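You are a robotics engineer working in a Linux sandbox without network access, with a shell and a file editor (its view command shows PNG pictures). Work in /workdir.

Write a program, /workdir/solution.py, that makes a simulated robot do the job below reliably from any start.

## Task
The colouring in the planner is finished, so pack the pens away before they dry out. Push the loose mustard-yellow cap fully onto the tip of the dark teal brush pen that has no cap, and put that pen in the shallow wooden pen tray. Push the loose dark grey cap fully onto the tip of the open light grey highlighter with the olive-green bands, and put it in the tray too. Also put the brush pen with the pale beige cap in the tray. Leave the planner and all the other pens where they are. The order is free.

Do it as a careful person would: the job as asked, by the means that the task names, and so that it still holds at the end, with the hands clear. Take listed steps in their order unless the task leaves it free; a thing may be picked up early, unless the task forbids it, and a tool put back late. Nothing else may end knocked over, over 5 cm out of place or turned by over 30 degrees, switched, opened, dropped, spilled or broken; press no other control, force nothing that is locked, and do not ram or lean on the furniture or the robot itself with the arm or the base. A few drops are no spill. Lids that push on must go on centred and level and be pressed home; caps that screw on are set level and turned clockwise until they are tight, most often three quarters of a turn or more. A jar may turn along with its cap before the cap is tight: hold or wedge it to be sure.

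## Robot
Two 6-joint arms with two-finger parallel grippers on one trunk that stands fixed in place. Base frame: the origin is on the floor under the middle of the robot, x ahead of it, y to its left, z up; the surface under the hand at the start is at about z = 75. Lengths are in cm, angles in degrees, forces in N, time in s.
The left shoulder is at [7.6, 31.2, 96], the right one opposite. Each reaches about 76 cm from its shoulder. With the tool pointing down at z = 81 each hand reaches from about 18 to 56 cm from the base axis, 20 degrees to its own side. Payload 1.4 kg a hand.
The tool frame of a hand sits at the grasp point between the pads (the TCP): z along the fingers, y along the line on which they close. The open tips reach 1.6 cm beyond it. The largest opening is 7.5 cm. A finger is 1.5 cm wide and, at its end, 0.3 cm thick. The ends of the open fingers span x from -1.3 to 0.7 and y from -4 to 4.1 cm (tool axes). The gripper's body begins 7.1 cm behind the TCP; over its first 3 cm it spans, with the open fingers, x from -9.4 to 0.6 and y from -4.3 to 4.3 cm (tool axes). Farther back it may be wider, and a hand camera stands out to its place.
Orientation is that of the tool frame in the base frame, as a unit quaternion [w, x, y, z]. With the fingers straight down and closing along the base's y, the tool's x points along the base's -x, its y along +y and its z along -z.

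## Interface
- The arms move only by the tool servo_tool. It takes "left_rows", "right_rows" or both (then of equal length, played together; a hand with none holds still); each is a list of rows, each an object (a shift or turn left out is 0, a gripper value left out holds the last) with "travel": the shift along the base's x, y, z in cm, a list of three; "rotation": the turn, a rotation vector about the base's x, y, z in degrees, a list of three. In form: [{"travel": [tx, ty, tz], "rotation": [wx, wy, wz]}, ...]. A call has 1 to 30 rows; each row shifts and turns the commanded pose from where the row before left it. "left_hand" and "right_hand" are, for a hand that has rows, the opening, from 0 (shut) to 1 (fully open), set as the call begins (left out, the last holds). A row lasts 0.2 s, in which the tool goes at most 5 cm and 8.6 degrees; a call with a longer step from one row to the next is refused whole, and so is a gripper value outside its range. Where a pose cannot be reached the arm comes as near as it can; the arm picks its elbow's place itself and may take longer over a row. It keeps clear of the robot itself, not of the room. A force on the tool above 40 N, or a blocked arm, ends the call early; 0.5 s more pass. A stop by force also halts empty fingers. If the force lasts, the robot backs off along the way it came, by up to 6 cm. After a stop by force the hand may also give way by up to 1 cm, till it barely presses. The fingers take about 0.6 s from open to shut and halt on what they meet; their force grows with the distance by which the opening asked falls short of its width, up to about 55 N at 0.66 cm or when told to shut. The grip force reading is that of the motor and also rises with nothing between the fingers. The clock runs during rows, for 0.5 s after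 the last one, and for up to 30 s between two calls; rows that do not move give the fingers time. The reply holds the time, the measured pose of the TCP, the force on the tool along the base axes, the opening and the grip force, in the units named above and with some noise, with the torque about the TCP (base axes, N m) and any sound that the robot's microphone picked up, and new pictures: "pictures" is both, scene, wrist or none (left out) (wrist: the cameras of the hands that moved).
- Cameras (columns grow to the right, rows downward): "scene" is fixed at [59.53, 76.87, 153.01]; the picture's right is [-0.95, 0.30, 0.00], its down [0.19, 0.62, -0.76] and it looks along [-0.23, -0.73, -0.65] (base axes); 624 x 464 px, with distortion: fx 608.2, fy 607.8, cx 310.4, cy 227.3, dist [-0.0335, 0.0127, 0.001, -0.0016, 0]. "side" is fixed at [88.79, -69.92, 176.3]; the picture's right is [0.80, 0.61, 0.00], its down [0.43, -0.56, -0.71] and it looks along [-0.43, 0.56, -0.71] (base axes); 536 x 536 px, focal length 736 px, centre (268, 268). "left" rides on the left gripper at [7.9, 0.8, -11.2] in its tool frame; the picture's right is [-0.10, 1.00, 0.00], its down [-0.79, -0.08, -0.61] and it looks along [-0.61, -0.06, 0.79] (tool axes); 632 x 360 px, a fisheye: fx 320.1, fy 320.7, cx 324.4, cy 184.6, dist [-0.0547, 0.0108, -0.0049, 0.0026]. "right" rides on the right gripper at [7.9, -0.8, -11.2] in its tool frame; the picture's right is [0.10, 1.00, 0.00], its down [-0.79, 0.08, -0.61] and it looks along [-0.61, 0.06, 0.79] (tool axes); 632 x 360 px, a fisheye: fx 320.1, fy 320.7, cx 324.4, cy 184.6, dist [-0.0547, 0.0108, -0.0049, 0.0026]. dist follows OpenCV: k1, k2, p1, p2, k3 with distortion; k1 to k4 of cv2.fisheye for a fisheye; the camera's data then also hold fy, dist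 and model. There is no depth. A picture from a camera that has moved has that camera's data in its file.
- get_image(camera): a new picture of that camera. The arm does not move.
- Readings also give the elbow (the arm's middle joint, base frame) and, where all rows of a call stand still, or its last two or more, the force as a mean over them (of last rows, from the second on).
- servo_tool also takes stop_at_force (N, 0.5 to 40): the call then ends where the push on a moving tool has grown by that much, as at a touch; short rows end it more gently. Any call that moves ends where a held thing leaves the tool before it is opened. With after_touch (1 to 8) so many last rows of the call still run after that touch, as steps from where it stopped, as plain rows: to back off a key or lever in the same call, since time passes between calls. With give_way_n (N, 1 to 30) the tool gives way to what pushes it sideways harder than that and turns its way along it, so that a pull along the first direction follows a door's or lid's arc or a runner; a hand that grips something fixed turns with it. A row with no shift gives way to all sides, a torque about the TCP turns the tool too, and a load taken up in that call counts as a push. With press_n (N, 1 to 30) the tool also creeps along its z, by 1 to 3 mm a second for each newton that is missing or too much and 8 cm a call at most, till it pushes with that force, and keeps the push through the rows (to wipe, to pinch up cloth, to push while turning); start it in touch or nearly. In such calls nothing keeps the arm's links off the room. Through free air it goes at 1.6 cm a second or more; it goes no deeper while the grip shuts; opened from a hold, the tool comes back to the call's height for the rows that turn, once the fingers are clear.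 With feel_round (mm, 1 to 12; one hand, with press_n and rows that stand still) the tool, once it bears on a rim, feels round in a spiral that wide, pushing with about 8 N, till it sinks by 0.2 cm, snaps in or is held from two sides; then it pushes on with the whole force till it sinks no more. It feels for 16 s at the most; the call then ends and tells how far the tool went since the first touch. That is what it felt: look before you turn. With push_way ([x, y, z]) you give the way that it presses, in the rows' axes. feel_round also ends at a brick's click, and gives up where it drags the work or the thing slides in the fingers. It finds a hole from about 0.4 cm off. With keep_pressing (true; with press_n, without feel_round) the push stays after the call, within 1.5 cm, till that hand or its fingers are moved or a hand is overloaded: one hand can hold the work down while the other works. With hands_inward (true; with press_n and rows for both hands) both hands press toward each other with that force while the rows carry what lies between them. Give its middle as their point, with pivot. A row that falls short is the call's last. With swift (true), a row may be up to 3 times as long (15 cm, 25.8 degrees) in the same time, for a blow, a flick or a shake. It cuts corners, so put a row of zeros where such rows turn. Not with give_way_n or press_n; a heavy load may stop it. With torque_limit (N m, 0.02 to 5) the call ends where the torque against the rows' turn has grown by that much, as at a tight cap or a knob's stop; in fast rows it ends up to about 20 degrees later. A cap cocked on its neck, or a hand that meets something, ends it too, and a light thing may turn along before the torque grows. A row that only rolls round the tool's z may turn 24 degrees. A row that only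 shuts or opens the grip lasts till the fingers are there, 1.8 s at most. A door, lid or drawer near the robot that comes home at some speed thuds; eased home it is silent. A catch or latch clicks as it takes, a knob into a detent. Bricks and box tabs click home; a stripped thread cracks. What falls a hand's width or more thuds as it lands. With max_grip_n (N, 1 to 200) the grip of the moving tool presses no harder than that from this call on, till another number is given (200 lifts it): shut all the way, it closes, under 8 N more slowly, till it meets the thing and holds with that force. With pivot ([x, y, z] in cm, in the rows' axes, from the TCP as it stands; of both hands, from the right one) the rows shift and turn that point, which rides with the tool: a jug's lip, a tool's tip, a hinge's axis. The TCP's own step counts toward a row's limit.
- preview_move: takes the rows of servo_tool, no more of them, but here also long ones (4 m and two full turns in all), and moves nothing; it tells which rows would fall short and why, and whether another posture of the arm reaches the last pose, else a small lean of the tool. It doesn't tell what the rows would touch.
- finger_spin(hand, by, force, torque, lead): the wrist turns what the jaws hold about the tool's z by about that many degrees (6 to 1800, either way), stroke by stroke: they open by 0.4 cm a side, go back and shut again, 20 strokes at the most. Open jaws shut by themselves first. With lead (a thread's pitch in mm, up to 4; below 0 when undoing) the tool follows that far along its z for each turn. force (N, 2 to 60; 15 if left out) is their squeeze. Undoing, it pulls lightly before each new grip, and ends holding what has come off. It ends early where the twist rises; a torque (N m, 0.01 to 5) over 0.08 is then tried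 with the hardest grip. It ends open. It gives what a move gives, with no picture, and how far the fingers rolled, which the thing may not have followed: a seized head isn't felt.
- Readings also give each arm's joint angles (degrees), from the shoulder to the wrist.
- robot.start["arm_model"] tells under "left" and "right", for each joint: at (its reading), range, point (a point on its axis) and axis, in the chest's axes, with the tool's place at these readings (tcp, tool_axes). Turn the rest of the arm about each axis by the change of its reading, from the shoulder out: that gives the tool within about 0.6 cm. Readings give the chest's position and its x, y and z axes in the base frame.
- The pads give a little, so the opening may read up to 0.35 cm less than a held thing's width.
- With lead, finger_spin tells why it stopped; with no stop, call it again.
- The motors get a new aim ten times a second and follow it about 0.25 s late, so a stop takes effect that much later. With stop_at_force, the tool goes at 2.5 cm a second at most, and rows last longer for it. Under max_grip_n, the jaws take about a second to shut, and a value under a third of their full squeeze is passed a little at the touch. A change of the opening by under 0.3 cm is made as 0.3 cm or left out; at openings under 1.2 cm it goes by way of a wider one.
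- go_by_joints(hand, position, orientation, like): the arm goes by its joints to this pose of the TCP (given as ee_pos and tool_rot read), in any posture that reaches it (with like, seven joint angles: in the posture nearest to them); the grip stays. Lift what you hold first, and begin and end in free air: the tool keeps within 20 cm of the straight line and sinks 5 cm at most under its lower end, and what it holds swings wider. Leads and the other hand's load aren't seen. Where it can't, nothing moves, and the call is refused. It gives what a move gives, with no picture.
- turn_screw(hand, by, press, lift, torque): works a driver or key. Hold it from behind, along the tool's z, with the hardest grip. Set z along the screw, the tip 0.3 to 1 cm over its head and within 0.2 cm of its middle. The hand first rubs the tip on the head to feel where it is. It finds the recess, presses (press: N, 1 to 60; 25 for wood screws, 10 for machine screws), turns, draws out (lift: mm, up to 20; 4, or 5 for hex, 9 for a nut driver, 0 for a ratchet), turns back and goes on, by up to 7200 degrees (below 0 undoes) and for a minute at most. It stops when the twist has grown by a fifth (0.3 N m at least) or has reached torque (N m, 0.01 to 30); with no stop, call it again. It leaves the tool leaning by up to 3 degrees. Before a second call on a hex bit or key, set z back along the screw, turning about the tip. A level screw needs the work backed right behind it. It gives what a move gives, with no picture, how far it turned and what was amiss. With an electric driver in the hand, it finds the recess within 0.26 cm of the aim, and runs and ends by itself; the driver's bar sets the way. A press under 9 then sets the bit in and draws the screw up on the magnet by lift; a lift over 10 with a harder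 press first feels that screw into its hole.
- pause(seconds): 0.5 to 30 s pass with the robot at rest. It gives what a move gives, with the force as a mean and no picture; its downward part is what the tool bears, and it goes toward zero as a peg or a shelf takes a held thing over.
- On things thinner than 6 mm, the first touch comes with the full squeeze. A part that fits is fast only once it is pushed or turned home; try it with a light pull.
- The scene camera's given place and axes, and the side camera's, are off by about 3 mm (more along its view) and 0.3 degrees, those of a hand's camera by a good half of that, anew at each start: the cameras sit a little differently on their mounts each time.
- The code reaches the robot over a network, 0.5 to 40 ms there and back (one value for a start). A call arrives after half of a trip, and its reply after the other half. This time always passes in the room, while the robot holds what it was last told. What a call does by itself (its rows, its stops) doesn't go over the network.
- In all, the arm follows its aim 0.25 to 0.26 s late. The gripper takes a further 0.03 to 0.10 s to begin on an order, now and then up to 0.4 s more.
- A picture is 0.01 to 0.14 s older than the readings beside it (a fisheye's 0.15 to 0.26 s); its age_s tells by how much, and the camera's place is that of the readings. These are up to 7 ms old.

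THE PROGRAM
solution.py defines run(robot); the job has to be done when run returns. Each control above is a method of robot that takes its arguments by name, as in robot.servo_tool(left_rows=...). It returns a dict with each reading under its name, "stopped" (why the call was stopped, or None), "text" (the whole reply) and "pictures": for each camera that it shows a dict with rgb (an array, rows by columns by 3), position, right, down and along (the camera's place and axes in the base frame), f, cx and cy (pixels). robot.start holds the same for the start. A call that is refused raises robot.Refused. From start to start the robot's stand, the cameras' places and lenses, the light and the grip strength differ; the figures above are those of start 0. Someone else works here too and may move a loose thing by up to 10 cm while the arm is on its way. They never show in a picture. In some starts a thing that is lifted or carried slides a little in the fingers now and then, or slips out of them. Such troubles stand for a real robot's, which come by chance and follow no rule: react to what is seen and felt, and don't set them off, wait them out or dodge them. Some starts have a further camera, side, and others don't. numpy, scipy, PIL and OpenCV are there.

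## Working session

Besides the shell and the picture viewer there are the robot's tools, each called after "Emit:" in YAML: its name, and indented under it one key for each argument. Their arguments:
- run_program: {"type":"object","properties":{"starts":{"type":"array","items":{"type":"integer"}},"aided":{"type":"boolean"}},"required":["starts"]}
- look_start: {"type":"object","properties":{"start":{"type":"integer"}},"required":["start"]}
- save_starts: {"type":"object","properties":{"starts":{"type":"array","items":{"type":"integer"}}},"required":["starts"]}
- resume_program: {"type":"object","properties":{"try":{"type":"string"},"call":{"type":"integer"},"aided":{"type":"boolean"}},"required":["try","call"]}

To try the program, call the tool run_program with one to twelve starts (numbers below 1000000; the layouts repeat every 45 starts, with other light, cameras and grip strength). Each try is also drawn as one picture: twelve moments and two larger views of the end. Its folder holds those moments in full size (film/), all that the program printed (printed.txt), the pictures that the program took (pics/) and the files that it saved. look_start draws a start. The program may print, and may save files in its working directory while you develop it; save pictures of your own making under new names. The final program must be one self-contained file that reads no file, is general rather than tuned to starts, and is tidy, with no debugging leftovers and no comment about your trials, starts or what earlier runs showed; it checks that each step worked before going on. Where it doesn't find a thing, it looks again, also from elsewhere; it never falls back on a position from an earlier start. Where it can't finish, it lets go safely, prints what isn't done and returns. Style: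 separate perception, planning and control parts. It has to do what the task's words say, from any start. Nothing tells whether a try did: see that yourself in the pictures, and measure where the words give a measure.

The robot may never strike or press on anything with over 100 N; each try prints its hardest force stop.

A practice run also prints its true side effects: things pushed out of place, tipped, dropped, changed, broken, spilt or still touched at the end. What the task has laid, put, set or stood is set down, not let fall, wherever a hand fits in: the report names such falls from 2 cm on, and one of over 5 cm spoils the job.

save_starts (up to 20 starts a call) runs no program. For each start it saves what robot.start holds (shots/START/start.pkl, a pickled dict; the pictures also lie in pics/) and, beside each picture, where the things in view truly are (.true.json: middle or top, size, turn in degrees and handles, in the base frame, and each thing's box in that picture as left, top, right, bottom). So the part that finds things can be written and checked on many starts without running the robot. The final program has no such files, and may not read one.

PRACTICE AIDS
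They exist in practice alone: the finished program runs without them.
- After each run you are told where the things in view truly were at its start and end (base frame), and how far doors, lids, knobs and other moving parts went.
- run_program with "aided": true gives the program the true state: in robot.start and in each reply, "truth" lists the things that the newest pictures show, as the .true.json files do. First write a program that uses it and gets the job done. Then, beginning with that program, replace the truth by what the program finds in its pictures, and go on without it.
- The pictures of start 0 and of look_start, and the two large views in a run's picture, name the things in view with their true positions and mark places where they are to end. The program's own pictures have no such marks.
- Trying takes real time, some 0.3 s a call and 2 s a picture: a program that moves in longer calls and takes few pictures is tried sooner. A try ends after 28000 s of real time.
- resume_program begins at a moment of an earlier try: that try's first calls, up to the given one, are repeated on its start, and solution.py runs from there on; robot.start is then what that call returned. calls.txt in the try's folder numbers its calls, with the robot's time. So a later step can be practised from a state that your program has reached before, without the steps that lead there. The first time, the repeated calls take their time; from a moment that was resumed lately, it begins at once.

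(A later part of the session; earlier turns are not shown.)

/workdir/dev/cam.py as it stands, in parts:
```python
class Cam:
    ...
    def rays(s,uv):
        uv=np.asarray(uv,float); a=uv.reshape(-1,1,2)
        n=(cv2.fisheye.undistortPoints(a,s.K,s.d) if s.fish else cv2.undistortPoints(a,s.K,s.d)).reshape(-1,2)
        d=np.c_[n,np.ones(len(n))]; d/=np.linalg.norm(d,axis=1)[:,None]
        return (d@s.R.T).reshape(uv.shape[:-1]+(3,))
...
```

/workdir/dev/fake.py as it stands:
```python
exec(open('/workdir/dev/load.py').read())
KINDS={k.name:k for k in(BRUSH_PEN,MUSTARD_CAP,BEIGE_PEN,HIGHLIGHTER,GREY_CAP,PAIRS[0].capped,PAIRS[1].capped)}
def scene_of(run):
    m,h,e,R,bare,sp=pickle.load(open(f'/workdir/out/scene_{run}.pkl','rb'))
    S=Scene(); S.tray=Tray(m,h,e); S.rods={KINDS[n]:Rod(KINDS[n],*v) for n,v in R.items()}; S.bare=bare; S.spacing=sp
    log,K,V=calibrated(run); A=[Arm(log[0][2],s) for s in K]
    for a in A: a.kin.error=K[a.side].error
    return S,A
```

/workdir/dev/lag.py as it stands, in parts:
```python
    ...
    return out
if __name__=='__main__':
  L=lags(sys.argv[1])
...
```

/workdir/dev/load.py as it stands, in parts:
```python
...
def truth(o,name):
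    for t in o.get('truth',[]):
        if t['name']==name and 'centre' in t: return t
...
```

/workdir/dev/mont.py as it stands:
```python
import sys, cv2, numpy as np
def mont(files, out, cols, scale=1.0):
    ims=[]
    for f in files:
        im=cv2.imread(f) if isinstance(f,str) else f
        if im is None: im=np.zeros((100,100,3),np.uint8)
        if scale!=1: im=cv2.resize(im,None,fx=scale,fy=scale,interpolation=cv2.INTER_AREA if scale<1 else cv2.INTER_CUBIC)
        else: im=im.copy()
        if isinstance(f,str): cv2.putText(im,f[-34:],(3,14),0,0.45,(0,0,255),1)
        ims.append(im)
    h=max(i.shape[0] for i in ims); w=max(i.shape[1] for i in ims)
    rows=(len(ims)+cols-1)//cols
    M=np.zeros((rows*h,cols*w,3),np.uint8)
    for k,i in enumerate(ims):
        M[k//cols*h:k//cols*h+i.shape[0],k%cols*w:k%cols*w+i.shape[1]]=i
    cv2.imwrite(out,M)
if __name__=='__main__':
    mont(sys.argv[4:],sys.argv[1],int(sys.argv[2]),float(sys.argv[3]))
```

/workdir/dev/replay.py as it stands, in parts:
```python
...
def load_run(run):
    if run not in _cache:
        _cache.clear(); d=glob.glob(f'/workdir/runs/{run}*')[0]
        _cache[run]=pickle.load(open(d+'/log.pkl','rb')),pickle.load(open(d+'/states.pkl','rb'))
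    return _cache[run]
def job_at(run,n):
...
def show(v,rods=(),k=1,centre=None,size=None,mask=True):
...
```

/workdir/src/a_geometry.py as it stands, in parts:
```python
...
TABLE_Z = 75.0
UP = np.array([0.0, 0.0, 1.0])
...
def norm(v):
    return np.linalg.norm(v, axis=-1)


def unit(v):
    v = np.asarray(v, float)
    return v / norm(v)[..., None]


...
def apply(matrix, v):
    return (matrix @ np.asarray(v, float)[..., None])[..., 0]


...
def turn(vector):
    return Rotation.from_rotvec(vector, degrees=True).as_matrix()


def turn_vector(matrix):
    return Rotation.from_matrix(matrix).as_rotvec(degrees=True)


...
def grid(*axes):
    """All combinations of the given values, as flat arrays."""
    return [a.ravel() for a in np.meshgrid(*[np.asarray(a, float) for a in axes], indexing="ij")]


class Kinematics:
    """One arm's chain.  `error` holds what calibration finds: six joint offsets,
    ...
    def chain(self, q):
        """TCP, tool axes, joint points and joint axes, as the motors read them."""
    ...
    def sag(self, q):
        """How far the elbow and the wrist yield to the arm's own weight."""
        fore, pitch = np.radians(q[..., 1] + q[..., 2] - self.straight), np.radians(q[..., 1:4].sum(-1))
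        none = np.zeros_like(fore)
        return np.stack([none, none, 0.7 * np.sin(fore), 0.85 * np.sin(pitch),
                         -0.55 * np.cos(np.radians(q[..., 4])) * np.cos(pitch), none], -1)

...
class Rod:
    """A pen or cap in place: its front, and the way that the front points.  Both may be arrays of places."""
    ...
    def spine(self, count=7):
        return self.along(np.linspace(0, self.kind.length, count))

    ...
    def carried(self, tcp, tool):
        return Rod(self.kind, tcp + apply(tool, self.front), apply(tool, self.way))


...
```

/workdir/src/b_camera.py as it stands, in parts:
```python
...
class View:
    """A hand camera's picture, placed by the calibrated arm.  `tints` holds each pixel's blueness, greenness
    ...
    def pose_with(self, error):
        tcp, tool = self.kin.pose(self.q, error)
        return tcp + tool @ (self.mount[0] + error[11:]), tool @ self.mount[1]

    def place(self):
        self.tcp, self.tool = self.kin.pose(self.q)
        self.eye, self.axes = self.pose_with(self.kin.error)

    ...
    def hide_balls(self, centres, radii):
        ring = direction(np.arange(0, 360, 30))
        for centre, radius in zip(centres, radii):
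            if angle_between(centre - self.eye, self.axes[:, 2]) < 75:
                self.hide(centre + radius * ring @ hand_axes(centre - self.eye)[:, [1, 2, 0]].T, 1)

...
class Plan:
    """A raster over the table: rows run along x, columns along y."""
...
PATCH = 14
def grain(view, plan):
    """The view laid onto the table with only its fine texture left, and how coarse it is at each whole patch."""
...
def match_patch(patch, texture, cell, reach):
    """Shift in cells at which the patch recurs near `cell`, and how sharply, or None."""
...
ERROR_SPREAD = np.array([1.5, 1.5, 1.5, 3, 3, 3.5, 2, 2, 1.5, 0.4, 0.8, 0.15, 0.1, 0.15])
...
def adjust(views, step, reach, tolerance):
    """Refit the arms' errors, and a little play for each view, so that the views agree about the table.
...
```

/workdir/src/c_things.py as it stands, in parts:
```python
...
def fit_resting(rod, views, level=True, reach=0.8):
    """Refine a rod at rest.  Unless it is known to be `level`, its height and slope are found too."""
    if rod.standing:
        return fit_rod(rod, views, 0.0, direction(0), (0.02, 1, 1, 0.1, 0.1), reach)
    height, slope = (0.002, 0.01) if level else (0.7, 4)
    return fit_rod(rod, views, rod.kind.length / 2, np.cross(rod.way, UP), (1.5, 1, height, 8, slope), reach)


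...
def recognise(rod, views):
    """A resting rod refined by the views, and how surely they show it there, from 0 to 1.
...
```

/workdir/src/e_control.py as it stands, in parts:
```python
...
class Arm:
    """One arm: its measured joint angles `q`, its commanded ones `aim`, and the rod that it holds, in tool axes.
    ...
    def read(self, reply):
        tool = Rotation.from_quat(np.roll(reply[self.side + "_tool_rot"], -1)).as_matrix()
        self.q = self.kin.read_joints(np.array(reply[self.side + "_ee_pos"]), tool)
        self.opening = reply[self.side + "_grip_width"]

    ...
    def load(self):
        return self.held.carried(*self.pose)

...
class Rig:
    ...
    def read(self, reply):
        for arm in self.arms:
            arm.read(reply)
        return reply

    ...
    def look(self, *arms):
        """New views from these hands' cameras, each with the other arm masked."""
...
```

View /workdir/out/a.png

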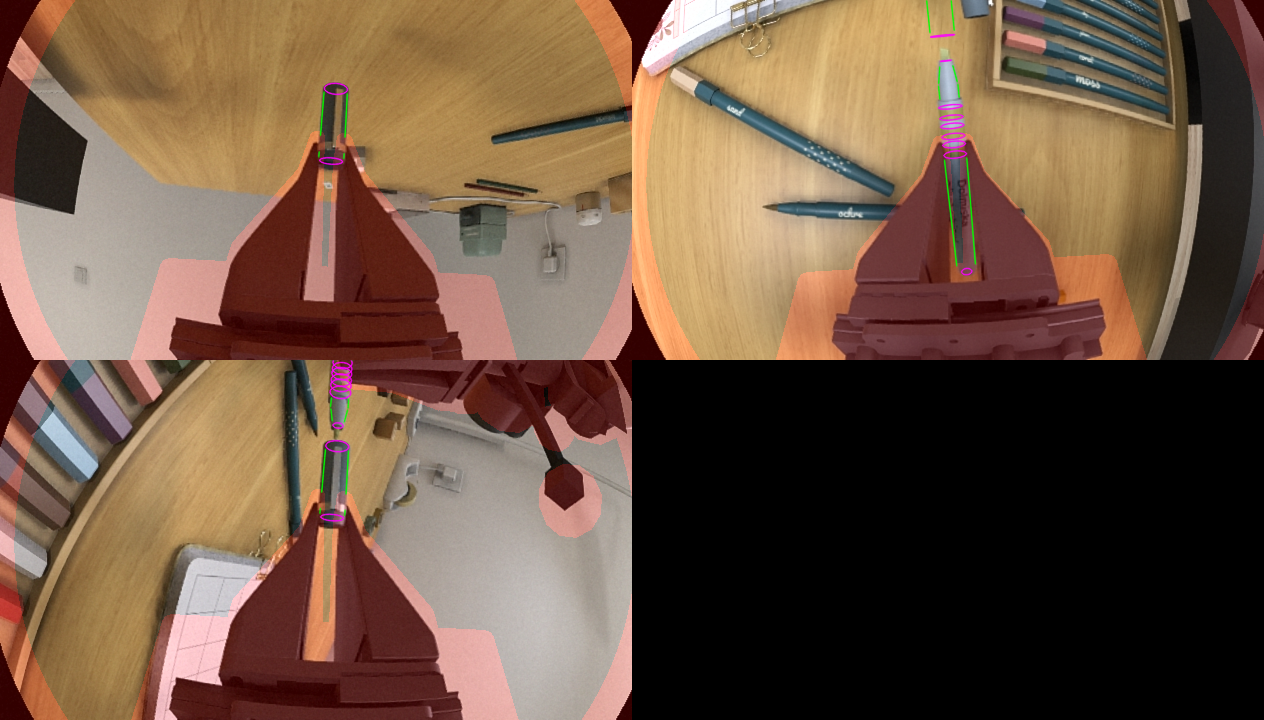

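```bash
cd /workdir; cat > dev/v3.py <<'E'
exec(open('dev/replay.py').read())
# v3.py run:call:kind ...  zoom on the latest known resting rod
ims=[]
for a in sys.argv[1:]:
    run,n,name=a.split(':'); n=int(n); kind=[k for nm,k in KINDS.items() if name in nm][0]
    log,states=load_run(run)
    J,V=job_at(run,n)
    for s in [s for s in states if s[0]<=n][::-1]:
        R=pickle.loads(s[2])['rods']
        if kind.name in R: break
    rod=Rod(kind,*R[kind.name]); r,sure=recognise(rod,V); f=fit_resting(rod,V); print(a,r.middle,sure,f.support,f.lengths,f.anchors)
    k=2.4 if kind.length<6 else 1.2
    ims+=[show(V[0],[],k,rod.middle if kind.length<6 else V[0].tcp,(250,420),False),show(V[0],[r],k,rod.middle if kind.length<6 else V[0].tcp,(250,420))]
mont(ims,'out/a.png',6)
E
python3 dev/v3.py 014_start2:54:grey 014_start2:56:grey 014_start0:62:grey 014_start1:299:beige 014_start1:301:beige "014_start2:228:open brush"
```

```text
014_start2:54:grey [ 35.2  -31.04  76.81] 0.9999999999859986 1.0 [2.8] 2
014_start2:56:grey [ 35.12 -32.01  76.8 ] 0.8692177533990771 1.0 [2.8] 2
014_start0:62:grey [ 44.83 -31.15  76.81] 0.8000000119094172 1.0 [2.8] 2
014_start1:299:beige [58.15 10.63 75.5 ] 0.9682451216113026 1.0 [8.4] 1
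014_start1:301:beige [58.36 10.61 75.5 ] 0.0793356334463454 1.0 [9.6] 1
014_start2:228:open brush [27.84 20.4  75.5 ] 0.0 1.0 [16.6] 2
```

View /workdir/out/a.png

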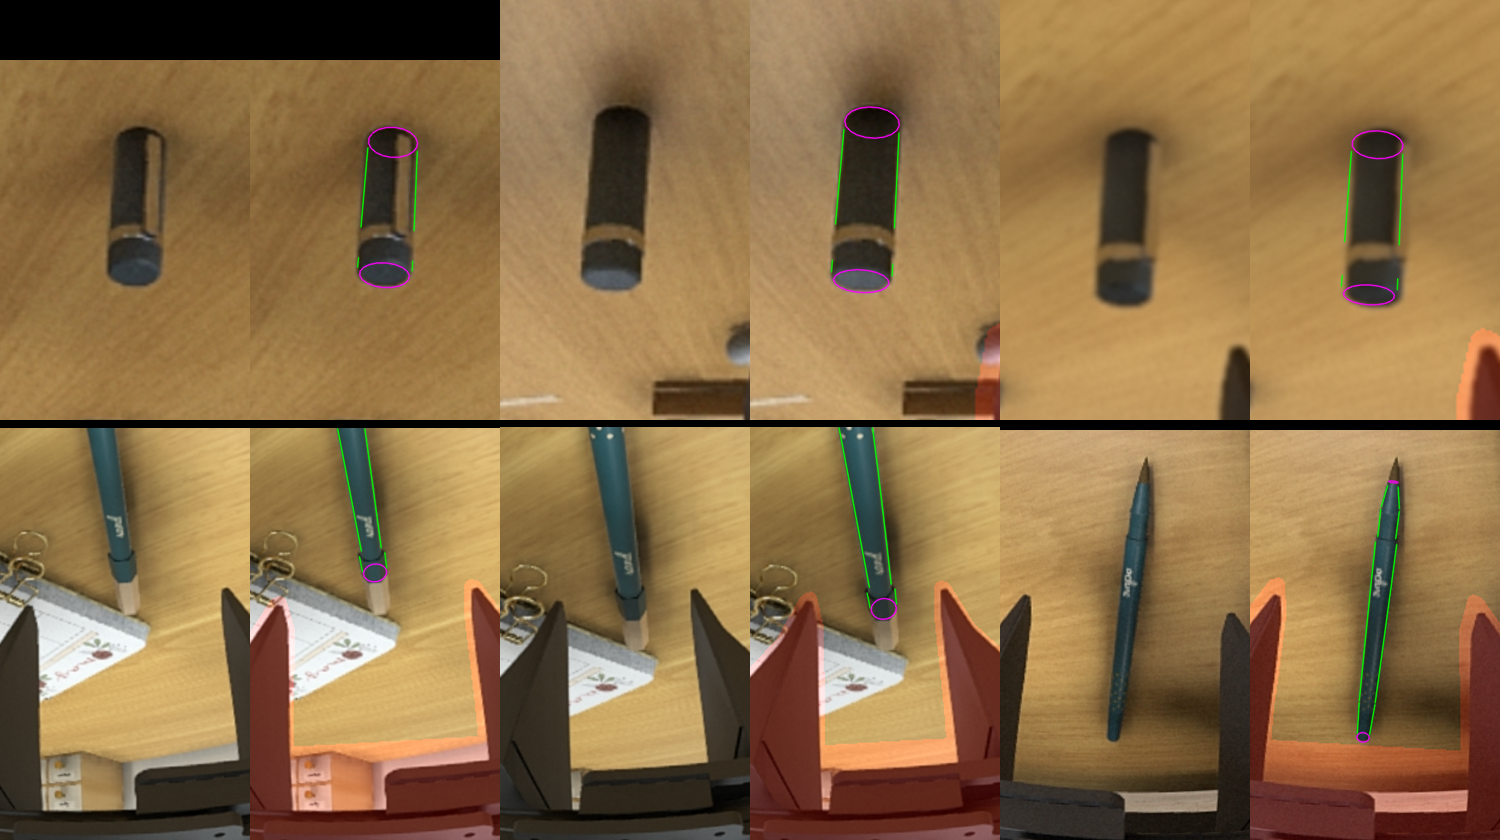

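```bash
cd /workdir; cat > dev/t24.py <<'E'
exec(open('dev/replay.py').read())
NAMES = {"open brush pen": "ochre brush pen", "mustard cap": "ochre pen cap", "open highlighter": "olive highlighter", "grey cap": "olive highlighter cap",
          "beige-capped pen": "sand brush pen", "capped highlighter": "olive highlighter", "capped brush pen": "ochre brush pen"}
run=sys.argv[1]; log,states=load_run(run)
t0=truth(log[0][2],'pen tray'); off=None
for n,tag,s in states:
    s=pickle.loads(s)
    if tag!='look' or not s['tray']: continue
    if off is None: off=np.r_[s['tray'][0]-np.array(t0.get('centre',t0.get('top')))[:2],0] if t0 else np.zeros(3); print('off',off)
    if not int(sys.argv[2])<=n<=int(sys.argv[3]): continue
    for side,e,h in zip(('left','right'),s['err'],s['held']):
        if not h or (len(sys.argv)>4 and sys.argv[4] not in h[0]): continue
        A=Arm(log[0][2],side); A.kin.error=e; A.read(log[n][2]); t=truth(log[n][2],NAMES[h[0]])
        if t:
            tcp,tool=A.pose; r=Rod(KINDS[h[0]],h[1],h[2]); d=np.array(t['centre'])+off-r.carried(tcp,tool).middle
            print(n,side,h[0],'true in hand',(np.array(t['centre'])+off-tcp)@tool,'est',r.middle,'world diff',d,'q',A.q.round(),'tilt',t['tilt'],round(90-np.degrees(np.arcsin(abs((tool@h[2])[2])))))
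E
python3 dev/t24.py 014_start2 55 150 grey; python3 - <<'E'
import pickle,numpy as np
np.set_printoptions(suppress=True,precision=2,linewidth=200)
for s in range(4):
    st=pickle.load(open(f'/workdir/runs/014_start{s}/states.pkl','rb')); print(*pickle.loads(st[-1][2])['err'],sep='\n')
E
```

```text
off [ 0.  -0.4  0. ]
62 right grey cap true in hand [ 1.32 -0.31  1.08] est [0.77 0.   1.59] world diff [-0.44  0.67  0.04] q [ 11.  17. 124.  44. 129.  87.] tilt 1 0
66 right grey cap true in hand [1.85 0.13 1.09] est [1.22 0.07 1.98] world diff [-0.61  0.17  0.9 ] q [-22.  21. 114.  49.  90. -15.] tilt 40 41
68 right grey cap true in hand [1.86 0.13 1.09] est [1.22 0.07 1.98] world diff [-0.63  0.18  0.89] q [-22.  21. 114.  48.  90. -15.] tilt 40 41
76 right grey cap true in hand [1.9  0.15 1.13] est [1.22 0.07 1.98] world diff [-0.66  0.2   0.85] q [-22.  21. 114.  49.  90. -15.] tilt 40 41
79 right grey cap true in hand [1.85 0.42 0.51] est [1.22 0.07 1.98] world diff [-1.08 -0.76  0.97] q [ 29.  45. 113. -36.  59.  76.] tilt 76 74
83 right grey cap true in hand [1.94 0.4  0.48] est [1.24 0.11 1.99] world diff [-1.16 -0.78  0.94] q [ 31.  46. 112. -37.  60.  77.] tilt 77 75
87 right grey cap true in hand [2.01 0.35 0.6 ] est [1.26 0.1  2.01] world diff [-1.18 -0.69  0.87] q [ 32.  47. 112. -38.  61.  77.] tilt 77 75
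91 right grey cap true in hand [2.02 0.35 0.57] est [1.23 0.08 1.99] world diff [-1.22 -0.67  0.88] q [ 31.  45. 112. -35.  61.  75.] tilt 75 74
93 right grey cap true in hand [1.97 0.37 0.5 ] est [1.27 0.12 2.01] world diff [-1.19 -0.78  0.9 ] q [ 32.  46. 112. -37.  62.  76.] tilt 75 74
97 right grey cap true in hand [1.98 0.41 0.5 ] est [1.26 0.1  2.01] world diff [-1.19 -0.77  0.95] q [ 32.  47. 112. -38.  62.  77.] tilt 76 75
100 right grey cap true in hand [1.97 0.38 0.57] est [1.25 0.14 1.98] world diff [-1.17 -0.7   0.85] q [ 32.  46. 112. -37.  62.  76.] tilt 76 74
106 right grey cap true in hand [1.87 0.34 0.47] est [1.26 0.11 2.  ] world diff [-1.13 -0.86  0.88] q [ 33.  47. 109. -35.  62.  77.] tilt 76 75
110 right grey cap true in hand [1.94 0.32 0.53] est [1.28 0.12 2.02] world diff [-1.15 -0.83  0.85] q [ 34.  48. 108. -36.  63.  78.] tilt 77 75
114 right grey cap true in hand [1.99 0.38 0.59] est [1.25 0.1  2.  ] world diff [-1.15 -0.7   0.9 ] q [ 35.  49. 107. -36.  64.  79.] tilt 77 75
118 right grey cap true in hand [1.95 0.32 0.56] est [1.27 0.11 2.02] world diff [-1.16 -0.77  0.83] q [ 35.  49. 107. -35.  64.  78.] tilt 76 75
120 right grey cap true in hand [2.02 0.38 0.55] est [1.25 0.13 1.99] world diff [-1.21 -0.7   0.88] q [ 35.  49. 107. -35.  64.  78.] tilt 76 75
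124 right grey cap true in hand [2.   0.31 0.58] est [1.26 0.1  2.01] world diff [-1.2  -0.72  0.84] q [ 35.  49. 107. -35.  64.  78.] tilt 76 74
128 right grey cap true in hand [1.99 0.33 0.54] est [1.23 0.12 1.98] world diff [-1.21 -0.73  0.83] q [ 35.  49. 107. -36.  64.  78.] tilt 77 75
133 right grey cap true in hand [2.03 0.22 0.99] est [1.27 0.11 2.02] world diff [-0.73  0.23  1.03] q [-22.  22. 114.  49.  89. -15.] tilt 46 41
136 right grey cap true in hand [2.   0.13 0.99] est [1.27 0.11 2.02] world diff [-0.71  0.14  1.03] q [-22.  22. 114.  49.  89. -15.] tilt 46 41
146 right grey cap true in hand [1.94 0.15 1.  ] est [1.27 0.11 2.02] world diff [-0.65  0.14  1.02] q [-22.  22. 114.  49.  89. -15.] tilt 46 41
149 right grey cap true in hand [ 1.41 -0.31  1.13] est [1.27 0.11 2.02] world diff [-0.42  0.68  0.59] q [  0.  16. 124.  45. 130.  86.] tilt 6 1
[ 0.36  0.27 -0.15 -2.34  1.04 -6.03 -0.7  -0.27 -0.01  0.18 -0.88 -0.23  0.01  0.02]
[ 0.21  0.21  0.21 -0.27  1.8  -4.79  0.1   0.79 -0.01 -0.03 -1.03 -0.04  0.14 -0.06]
[ 0.09  0.42  0.11  1.39 -1.58  1.55  1.07  0.75 -0.07  0.27 -1.01 -0.01  0.06 -0.12]
[-0.21 -0.24 -0.06  4.36  0.2   2.43  1.65  0.12 -0.45 -0.2  -0.52 -0.15  0.14 -0.09]
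[-0.53  0.04  0.06  2.35 -1.77  0.62  1.12 -0.32 -0.18  0.41 -0.76  0.17  0.08 -0.21]
[ 0.1   0.39 -0.74 -4.16  0.62  3.67 -1.45 -0.42 -0.02 -0.28 -0.16 -0.22 -0.11  0.11]
[ 0.08  0.6  -0.99 -1.85  2.63  0.74 -1.23 -0.51  0.07  0.3  -0.91  0.04 -0.11 -0.16]
[ 0.09  0.35 -0.32 -1.24 -2.15  1.1   0.14 -0.59  0.08 -0.29 -0.63 -0.02 -0.09  0.02]
```

```bash
cd /workdir; sed -i 's/error\[11:\]/error[11:14]/' src/b_camera.py; cat > dev/bundle1.py <<'E'
# collect distinct views of a run and their matches, saved for model fitting
exec(open('dev/replay.py').read())
run=sys.argv[1]; log,states=load_run(run); err=pickle.loads(states[-1][2])['err']
V=[];K={}
for s,e in zip(('left','right'),err): K[s]=Kinematics(log[0][2],s); K[s].error=e.copy()
for n,tag,st in states:
    if tag!='look': continue
    J,views=job_at(run,n)
    for a in J.rig.arms: a.kin.error=K[a.side].error
    J,views=J,J.rig.look(*[a for a in J.rig.arms if a.side in log[n][2]['pictures']])
    for v in views:
        v.kin=K[v.kin.side]; v.n=n
        if any(w.kin is v.kin and np.abs(w.q-v.q).max()<7 for w in V): continue
        for a in J.rig.arms:
            if a.held: v.hide_balls(a.load.spine(20),np.full(20,1.3))
        v.tints=None; V.append(v)
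print(len(V))
def match_all(views,step,reach):
    M=[[],[],[]]
    base=list(range(14))
    for i in range(14,len(views),4):
        idx=base+list(range(i,min(i+4,len(views))))
        m=match_pairs([views[k] for k in idx],step,reach,14)
        if m: M[0].append(np.array(idx)[m[0]]); M[1].append(m[1]); M[2].append(m[2])
    m=match_views(views[:14],step,reach)
    for a,b in zip(M,m): a.append(b)
    return [np.concatenate(a) for a in M]
_G={}
def match_pairs(views,step,reach,nb):
    plan=Plan(step,(12,-56),(80,56))
    for k,v in enumerate(views):
        if k>=nb or k not in _G: _G[k]=grain(v,plan)
    textures,coarse=zip(*[_G[k] for k in range(len(views))]); coarse=np.array(coarse); span=PATCH+reach; matches=[]
    for cell in np.transpose(grid(*[np.arange(span,n-span,2.1/step) for n in plan.shape])).astype(int):
        here=coarse[:,cell[0],cell[1]]; point=np.r_[plan.xy[cell[0],cell[1]],TABLE_Z]
        for first in range(nb,len(views)):
            if here[first]>0.2: continue
            patch=textures[first][cell[0]-PATCH:cell[0]+PATCH+1,cell[1]-PATCH:cell[1]+PATCH+1]
            for other in np.argsort(here[:nb])[:2]:
                found=match_patch(patch,textures[other],cell,reach) if here[other]<0.2 else None
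                if found is None: continue
                pair=(views[first],point),(views[other],point+np.r_[found[0]*step,0]); rays=[unit(at-view.eye) for view,at in pair]
                parallax=(rays[0]/rays[0][2]-rays[1]/rays[1][2])[:2]; height=0.03 if patch.std()<0.035 else 1.0
                spread=(step/3)**2*(0.04*np.linalg.inv(found[1])+np.eye(2))
                weight=np.linalg.cholesky(np.linalg.inv(spread+height**2*np.outer(parallax,parallax))).T
                matches.append(([first,other],[ray@view.axes for ray,(view,_) in zip(rays,pair)],weight))
    return [np.array(c) for c in zip(*matches)]
mv=match_views
def matcher(views,step,reach):
    global match_views,LAST
    match_views=mv; _G.clear(); LAST=match_all(views,step,reach); match_views=matcher; return LAST
match_views=matcher
PLAY_SPREAD=np.array([.6,.6,.6,.4,.4,.4])
for v in V: v.place()
for step,reach,tol in((.2,8,2),(.15,5,1),(.15,3,1)): print(adjust(V,step,reach,tol),len(LAST[0]))
for v in V: v.rgb=v.clear=None
pickle.dump((log[0][2],[(v.n,v.kin.side,v.q,v.mount,v.eye,v.axes) for v in V],LAST,{s:K[s].error for s in K}),open(f'out/bundle_{run}.pkl','wb'))
E
(for s in 0 1; do python3 dev/bundle1.py 014_start$s; done) > out/b0.txt 2>&1 & for s in 2 3; do timeout 280 python3 dev/bundle1.py 014_start$s; done; wait; cat out/b0.txt
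```

```text
39
3620 5205
4127 5661
4218 5040
32
2595 3695
3077 4145
3005 3567
54
3823 5583
4899 6405
4877 5733
36
2896 4146
3477 4678
3475 4144
```

```bash
cd /workdir; cat > dev/bundle2.py <<'E'
exec(open('dev/load.py').read())
import itertools
def terms(kin,q):
    tcp,tool,P,A=kin.chain(q); g=-UP; T={}
    def tq(j,c): return np.cross(c-P[j],g)@A[j]
    def tv(j,v): return np.cross(v,g)@A[j]
    wrist=tcp+tool@kin.wrist; com=tcp+tool@np.array([-3.5,0,-13.])
    for j in(1,2,3,4):
        T[f'J{j+1}hand']=(j,tq(j,com)/(40 if j<3 else 12))
    for j in(3,4,5): T[f'J{j+1}x']=(j,tv(j,tool[:,0]))
    T['J4link']=(3,tq(3,wrist)/6)
    T['J2elb']=(1,tq(1,P[2])/26); T['J3fore']=(2,tq(2,P[3])/25); T['J2fore']=(1,tv(1,P[3]-P[2])/25)
    for j in(3,4): T[f'J{j+1}sign']=(j,np.tanh(tq(j,com)/1.5))
    T['J6sign']=(5,np.tanh(tv(5,tool[:,0])*5))
    return T
class K2(Kinematics):
    use=[];old=0
    def pose(s,q,error=None):
        error=s.error if error is None else error
        key=q.tobytes()
        if key not in s.__dict__.setdefault('c',{}): s.c[key]=terms(s,q)
        T=s.c[key]; d=K2.old*s.sag(q)
        for k,name in enumerate(K2.use): d[T[name][0]]+=error[14+k]*T[name][1]
        tcp,tool,_,_=s.chain(q+error[:6]+d); tilt=turn([error[9],error[10],0.])
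        return s.foot+error[6:9]+(tcp-s.foot)@tilt.T,tilt@tool
class V2:
    pose_with=View.pose_with; place=View.place
def load(f):
    st,vs,M,E=pickle.load(open(f,'rb')); K={s:K2(st,s) for s in E}; V=[]
    for n,side,q,mount,eye,axes in vs:
        v=V2(); v.n,v.kin,v.q,v.mount,v.free=n,K[side],q,mount,(eye,axes); V.append(v)
    return K,V,M,E
RUNS=[load(f) for f in sorted(glob.glob('out/bundle_*.pkl'))]
def normal(views,kins,M,state,size,tol=1):
    numbers,rays,weights=M; change=np.zeros((len(views),6,len(state)))
    for n,view in enumerate(views):
        own,play=kins.index(view.kin)*size,len(kins)*size+6*n
        view.kin.error=state[own:own+size].copy(); view.place()
        for k,nudge in enumerate(0.01*np.eye(size)):
            eye,axes=view.pose_with(view.kin.error+nudge); change[n,:,own+k]=np.r_[turn_vector(axes@view.axes.T),eye-view.eye]/0.01
        change[n,:,play:play+6]=np.eye(6); view.axes,view.eye=turn(state[play:play+3])@view.axes,view.eye+state[play+3:play+6]
    eyes=np.array([v.eye for v in views])[numbers]; ways=apply(np.array([v.axes for v in views])[numbers],rays)
    ways*=((TABLE_Z-eyes[...,2])/ways[...,2])[...,None]; gaps=apply(weights,((eyes+ways)[:,0]-(eyes+ways)[:,1])[:,:2])
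    flatten=(np.eye(3)-(ways/ways[...,2:])[...,None]*UP)[...,:2,:]; swing=np.radians(np.cross(ways[...,None,:],np.eye(3)))
    slopes=weights[:,None]@np.concatenate([flatten@swing,flatten],-1); trust=0.5/np.hypot(1,norm(gaps)/tol)
    S=np.zeros((len(gaps),2,len(views),6)); i=np.arange(len(gaps)); S[i,:,numbers[:,0]]=slopes[:,0]; S[i,:,numbers[:,1]]=-slopes[:,1]
    S=(S*trust[:,None,None,None]).reshape(-1,6*len(views)); C=change.reshape(-1,len(state))
    return C.T@(S.T@S)@C,C.T@(S.T@(gaps*trust[:,None]).ravel())
def fit(use,old,play=2.0,shared=True,verbose=True):
    K2.use,K2.old=use,old; size=14+len(use); out=[]; mean=np.zeros(len(use))
    states=[np.r_[np.concatenate([np.r_[E[s],mean] for s in K]),np.zeros(6*len(V))] for K,V,M,E in RUNS]
    for it in range(9):
        sols=[]
        for (K,V,M,E),state in zip(RUNS,states):
            spread=np.r_[np.tile(np.r_[ERROR_SPREAD,np.full(len(use),.02 if shared else 1.5)],2),np.tile(PLAY_SPREAD*play,len(V))]
            H,g=normal(V,list(K.values()),M,state,size,3 if it<3 else 1)
            B=np.zeros((len(state),len(use)))
            for a in range(2): B[a*size+14:(a+1)*size]=np.eye(len(use))
            W=spread**-2; Hi=np.linalg.inv(H+np.diag(W)); sols.append((Hi,g+W*(state-B@mean),B*W[:,None],B))
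        if use:
            A=sum(B.T@WB-WB.T@Hi@WB for Hi,g,WB,B in sols)+np.eye(len(use))/4
            b=sum(WB.T@(st-B@mean)-WB.T@Hi@g for (Hi,g,WB,B),st in zip(sols,states))-mean/4
            dm=np.linalg.solve(A,b); mean=mean+dm
        for (Hi,g,WB,B),state in zip(sols,states): state-=Hi@(g-(WB@dm if use else 0))
    P=np.concatenate([s[2*size:].reshape(-1,6) for s in states])
    if verbose:
        print('old',old,{u:round(m,2) for u,m in zip(use,mean)}); print('  play rms',np.sqrt((P**2).mean(0)).round(3),'chi',round(((P/PLAY_SPREAD)**2).sum()))
    return states,size,mean
if __name__=='__main__':
    names=list(terms(RUNS[0][0]['left'],RUNS[0][1][0].q))
    fit([],1); fit(['J2hand','J3hand','J4hand','J5hand'],0); st,size,_=fit(names,0)
    for s in st: print(s[:14],s[size:size+14],sep='\n')
E
time python3 dev/bundle2.py
```

```text
old 1 {}
  play rms [0.11 0.11 0.14 0.04 0.08 0.04] chi 666
old 0 {'J2hand': np.float64(0.61), 'J3hand': np.float64(0.03), 'J4hand': np.float64(0.56), 'J5hand': np.float64(1.32)}
  play rms [0.09 0.08 0.13 0.04 0.07 0.03] chi 472
old 0 {'J2hand': np.float64(-0.07), 'J3hand': np.float64(0.57), 'J4hand': np.float64(1.03), 'J5hand': np.float64(0.13), 'J4x': np.float64(0.03), 'J5x': np.float64(0.03), 'J6x': np.float64(0.0), 'J4link': np.float64(-0.54), 'J2elb': np.float64(0.48), 'J3fore': np.float64(0.28), 'J2fore': np.float64(-0.2), 'J4sign': np.float64(0.1), 'J5sign': np.float64(0.19), 'J6sign': np.float64(0.02)}
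  play rms [0.08 0.07 0.13 0.04 0.07 0.03] chi 433
[ 0.03  0.23  0.26 -2.33  1.09 -6.06 -0.61 -0.59 -0.02  0.04 -0.88 -0.22 -0.    0.05]
[ 0.71 -0.11  0.68 -0.13  1.94 -4.67  0.61  0.59 -0.19  0.14 -1.   -0.05  0.14 -0.04]
[-0.1   0.35  0.4   1.49 -1.46  1.6  -0.34  0.29 -0.01  0.15 -0.93  0.01  0.03 -0.06]
[ 0.03  0.21  0.03  4.27  0.52  2.44  0.34 -0.29 -0.36  0.25 -0.6  -0.1   0.14 -0.  ]
[-0.49  0.23  0.12  2.55 -1.83  0.48  1.36  0.18 -0.24  0.18 -0.89  0.13  0.07 -0.15]
[ 0.1   0.49  0.28 -4.83  0.46  3.7  -1.36 -0.18  0.12  0.04 -0.98 -0.2  -0.11  0.34]
[ 0.11  0.31 -0.24 -1.96  2.74  0.77 -0.7  -0.02  0.04  0.09 -0.88  0.04 -0.11 -0.12]
[ 0.28  0.17  0.09 -1.15 -2.14  1.12  0.7   0.02 -0.06 -0.2  -0.77 -0.   -0.08  0.03]
real	0m39.259s
user	0m51.323s
sys	0m0.527s
```

```bash
cd /workdir; cat > dev/bundle3.py <<'E'
__name__='x'; exec(open('dev/bundle2.py').read())
use=['J2elb','J3hand','J3fore','J4hand','J4link','J5hand','J5sign']
st,size,mean=fit(use,0)
REF=[[(v.eye,v.axes) for v in V] for K,V,M,E in RUNS]
print(np.array([s[a*size:a*size+14] for s in st for a in range(2)]))
def survey_only(use,old,mean,prior,spread,label,extra=()):
    K2.use,K2.old=use,old; size=14+len(use); print(label)
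    for (K,V,M,E),ref in zip(RUNS,REF):
        keep=(M[0]<14).all(1); M14=[m[keep] for m in M]
        x0=np.r_[np.tile(np.r_[prior,mean],2),np.zeros(6*14)]; state=np.r_[np.concatenate([np.r_[E[s],mean] for s in K]),np.zeros(6*14)]
        sp=np.r_[np.tile(np.r_[spread,np.full(len(use),1e-3)],2),np.tile(PLAY_SPREAD,14)]
        for it in range(8):
            H,g=normal(V[:14],list(K.values()),M14,state,size); state-=np.linalg.solve(H+np.diag(sp**-2),g+(state-x0)/sp**2)
        for v in V: v.place()
        tip=lambda v,eye,axes: eye+axes@v.mount[1].T@(UP-v.mount[0])
        a=np.array([tip(v,v.eye,v.axes) for v in V]); b=np.array([tip(v,*r) for v,r in zip(V,ref)]); d=a-b
        c=a[:,:2]-a[:,:2].mean(0); th=np.cross(np.c_[c,0*c[:,0]],d)[:,2].sum()/(c**2).sum(); d[:,:2]-=d[:,:2].mean(0)+th*np.c_[-c[:,1],c[:,0]]
        rel=[norm(d[i]-d[i+1]) for i in range(len(V)-1) if V[i].n==V[i+1].n]
        print('  z mean %.2f rms %.2f max %.2f | xy rms %.2f max %.2f | rel'%(d[14:,2].mean(),np.sqrt((d[14:,2]**2).mean()),abs(d[14:,2]).max(),np.sqrt((d[14:,:2]**2).sum(1).mean()),norm(d[14:,:2]).max()),np.array(rel))
survey_only([],1,[],np.zeros(14),ERROR_SPREAD,'old')
survey_only(use,0,mean,np.zeros(14),ERROR_SPREAD,'new sag')
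allE=np.array([s[a*size:a*size+14] for s in st for a in range(2)]); prior=allE.mean(0)*[0,1,1,0,0,0,0,0,0,0,1,0,0,0]; print(prior)
survey_only(use,0,mean,prior,np.array([1,.3,.3,3,3,3.5,2,2,.3,.15,.15,.14,.12,.14]),'new sag + prior')
E
time python3 dev/bundle3.py
```

```text
old 0 {'J2elb': np.float64(0.46), 'J3hand': np.float64(0.43), 'J3fore': np.float64(0.2), 'J4hand': np.float64(1.77), 'J4link': np.float64(-0.87), 'J5hand': np.float64(-0.24), 'J5sign': np.float64(0.27)}
  play rms [0.08 0.07 0.13 0.04 0.07 0.03] chi 447
[[ 0.02 -0.02  0.35 -2.26  1.11 -6.07 -0.61 -0.59 -0.05  0.02 -0.87 -0.22  0.    0.04]
 [ 0.71 -0.37  0.76 -0.05  1.95 -4.69  0.61  0.59 -0.23  0.15 -0.99 -0.05  0.13 -0.05]
 [-0.11  0.08  0.48  1.58 -1.44  1.61 -0.34  0.29 -0.05  0.14 -0.92  0.01  0.03 -0.05]
 [ 0.03 -0.01  0.09  4.33  0.54  2.41  0.34 -0.29 -0.37  0.26 -0.58 -0.1   0.14 -0.01]
 [-0.49 -0.03  0.21  2.62 -1.81  0.48  1.37  0.19 -0.28  0.16 -0.88  0.13  0.07 -0.15]
 [ 0.11  0.25  0.35 -4.75  0.48  3.7  -1.37 -0.19  0.08  0.05 -0.97 -0.2  -0.11  0.34]
 [ 0.1   0.05 -0.17 -1.88  2.76  0.76 -0.7  -0.02 -0.01  0.07 -0.87  0.04 -0.12 -0.12]
 [ 0.29 -0.05  0.2  -1.11 -2.12  1.14  0.7   0.02 -0.09 -0.16 -0.78 -0.   -0.08  0.03]]
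old
  z mean 0.15 rms 0.16 max 0.28 | xy rms 0.14 max 0.28 | rel [0.08 0.19 0.18]
  z mean 0.07 rms 0.11 max 0.26 | xy rms 0.13 max 0.25 | rel [0.41 0.19]
  z mean 0.10 rms 0.15 max 0.34 | xy rms 0.19 max 0.50 | rel [0.25 0.2 ]
  z mean 0.18 rms 0.19 max 0.28 | xy rms 0.17 max 0.35 | rel [0.21 0.22]
new sag
  z mean 0.06 rms 0.07 max 0.12 | xy rms 0.11 max 0.22 | rel [0.06 0.16 0.13]
  z mean 0.01 rms 0.05 max 0.12 | xy rms 0.10 max 0.18 | rel [0.22 0.12]
  z mean 0.04 rms 0.10 max 0.22 | xy rms 0.16 max 0.36 | rel [0.32 0.16]
  z mean 0.10 rms 0.11 max 0.16 | xy rms 0.13 max 0.25 | rel [0.09 0.25]
[ 0.   -0.01  0.28 -0.    0.   -0.   -0.    0.   -0.    0.   -0.86 -0.    0.    0.  ]
new sag + prior
  z mean 0.07 rms 0.08 max 0.15 | xy rms 0.11 max 0.22 | rel [0.07 0.12 0.16]
  z mean 0.02 rms 0.07 max 0.18 | xy rms 0.11 max 0.18 | rel [0.27 0.18]
  z mean 0.05 rms 0.10 max 0.21 | xy rms 0.15 max 0.31 | rel [0.29 0.08]
  z mean 0.06 rms 0.07 max 0.12 | xy rms 0.09 max 0.15 | rel [0.14 0.21]
real	0m34.965s
user	0m44.506s
sys	0m0.422s
```

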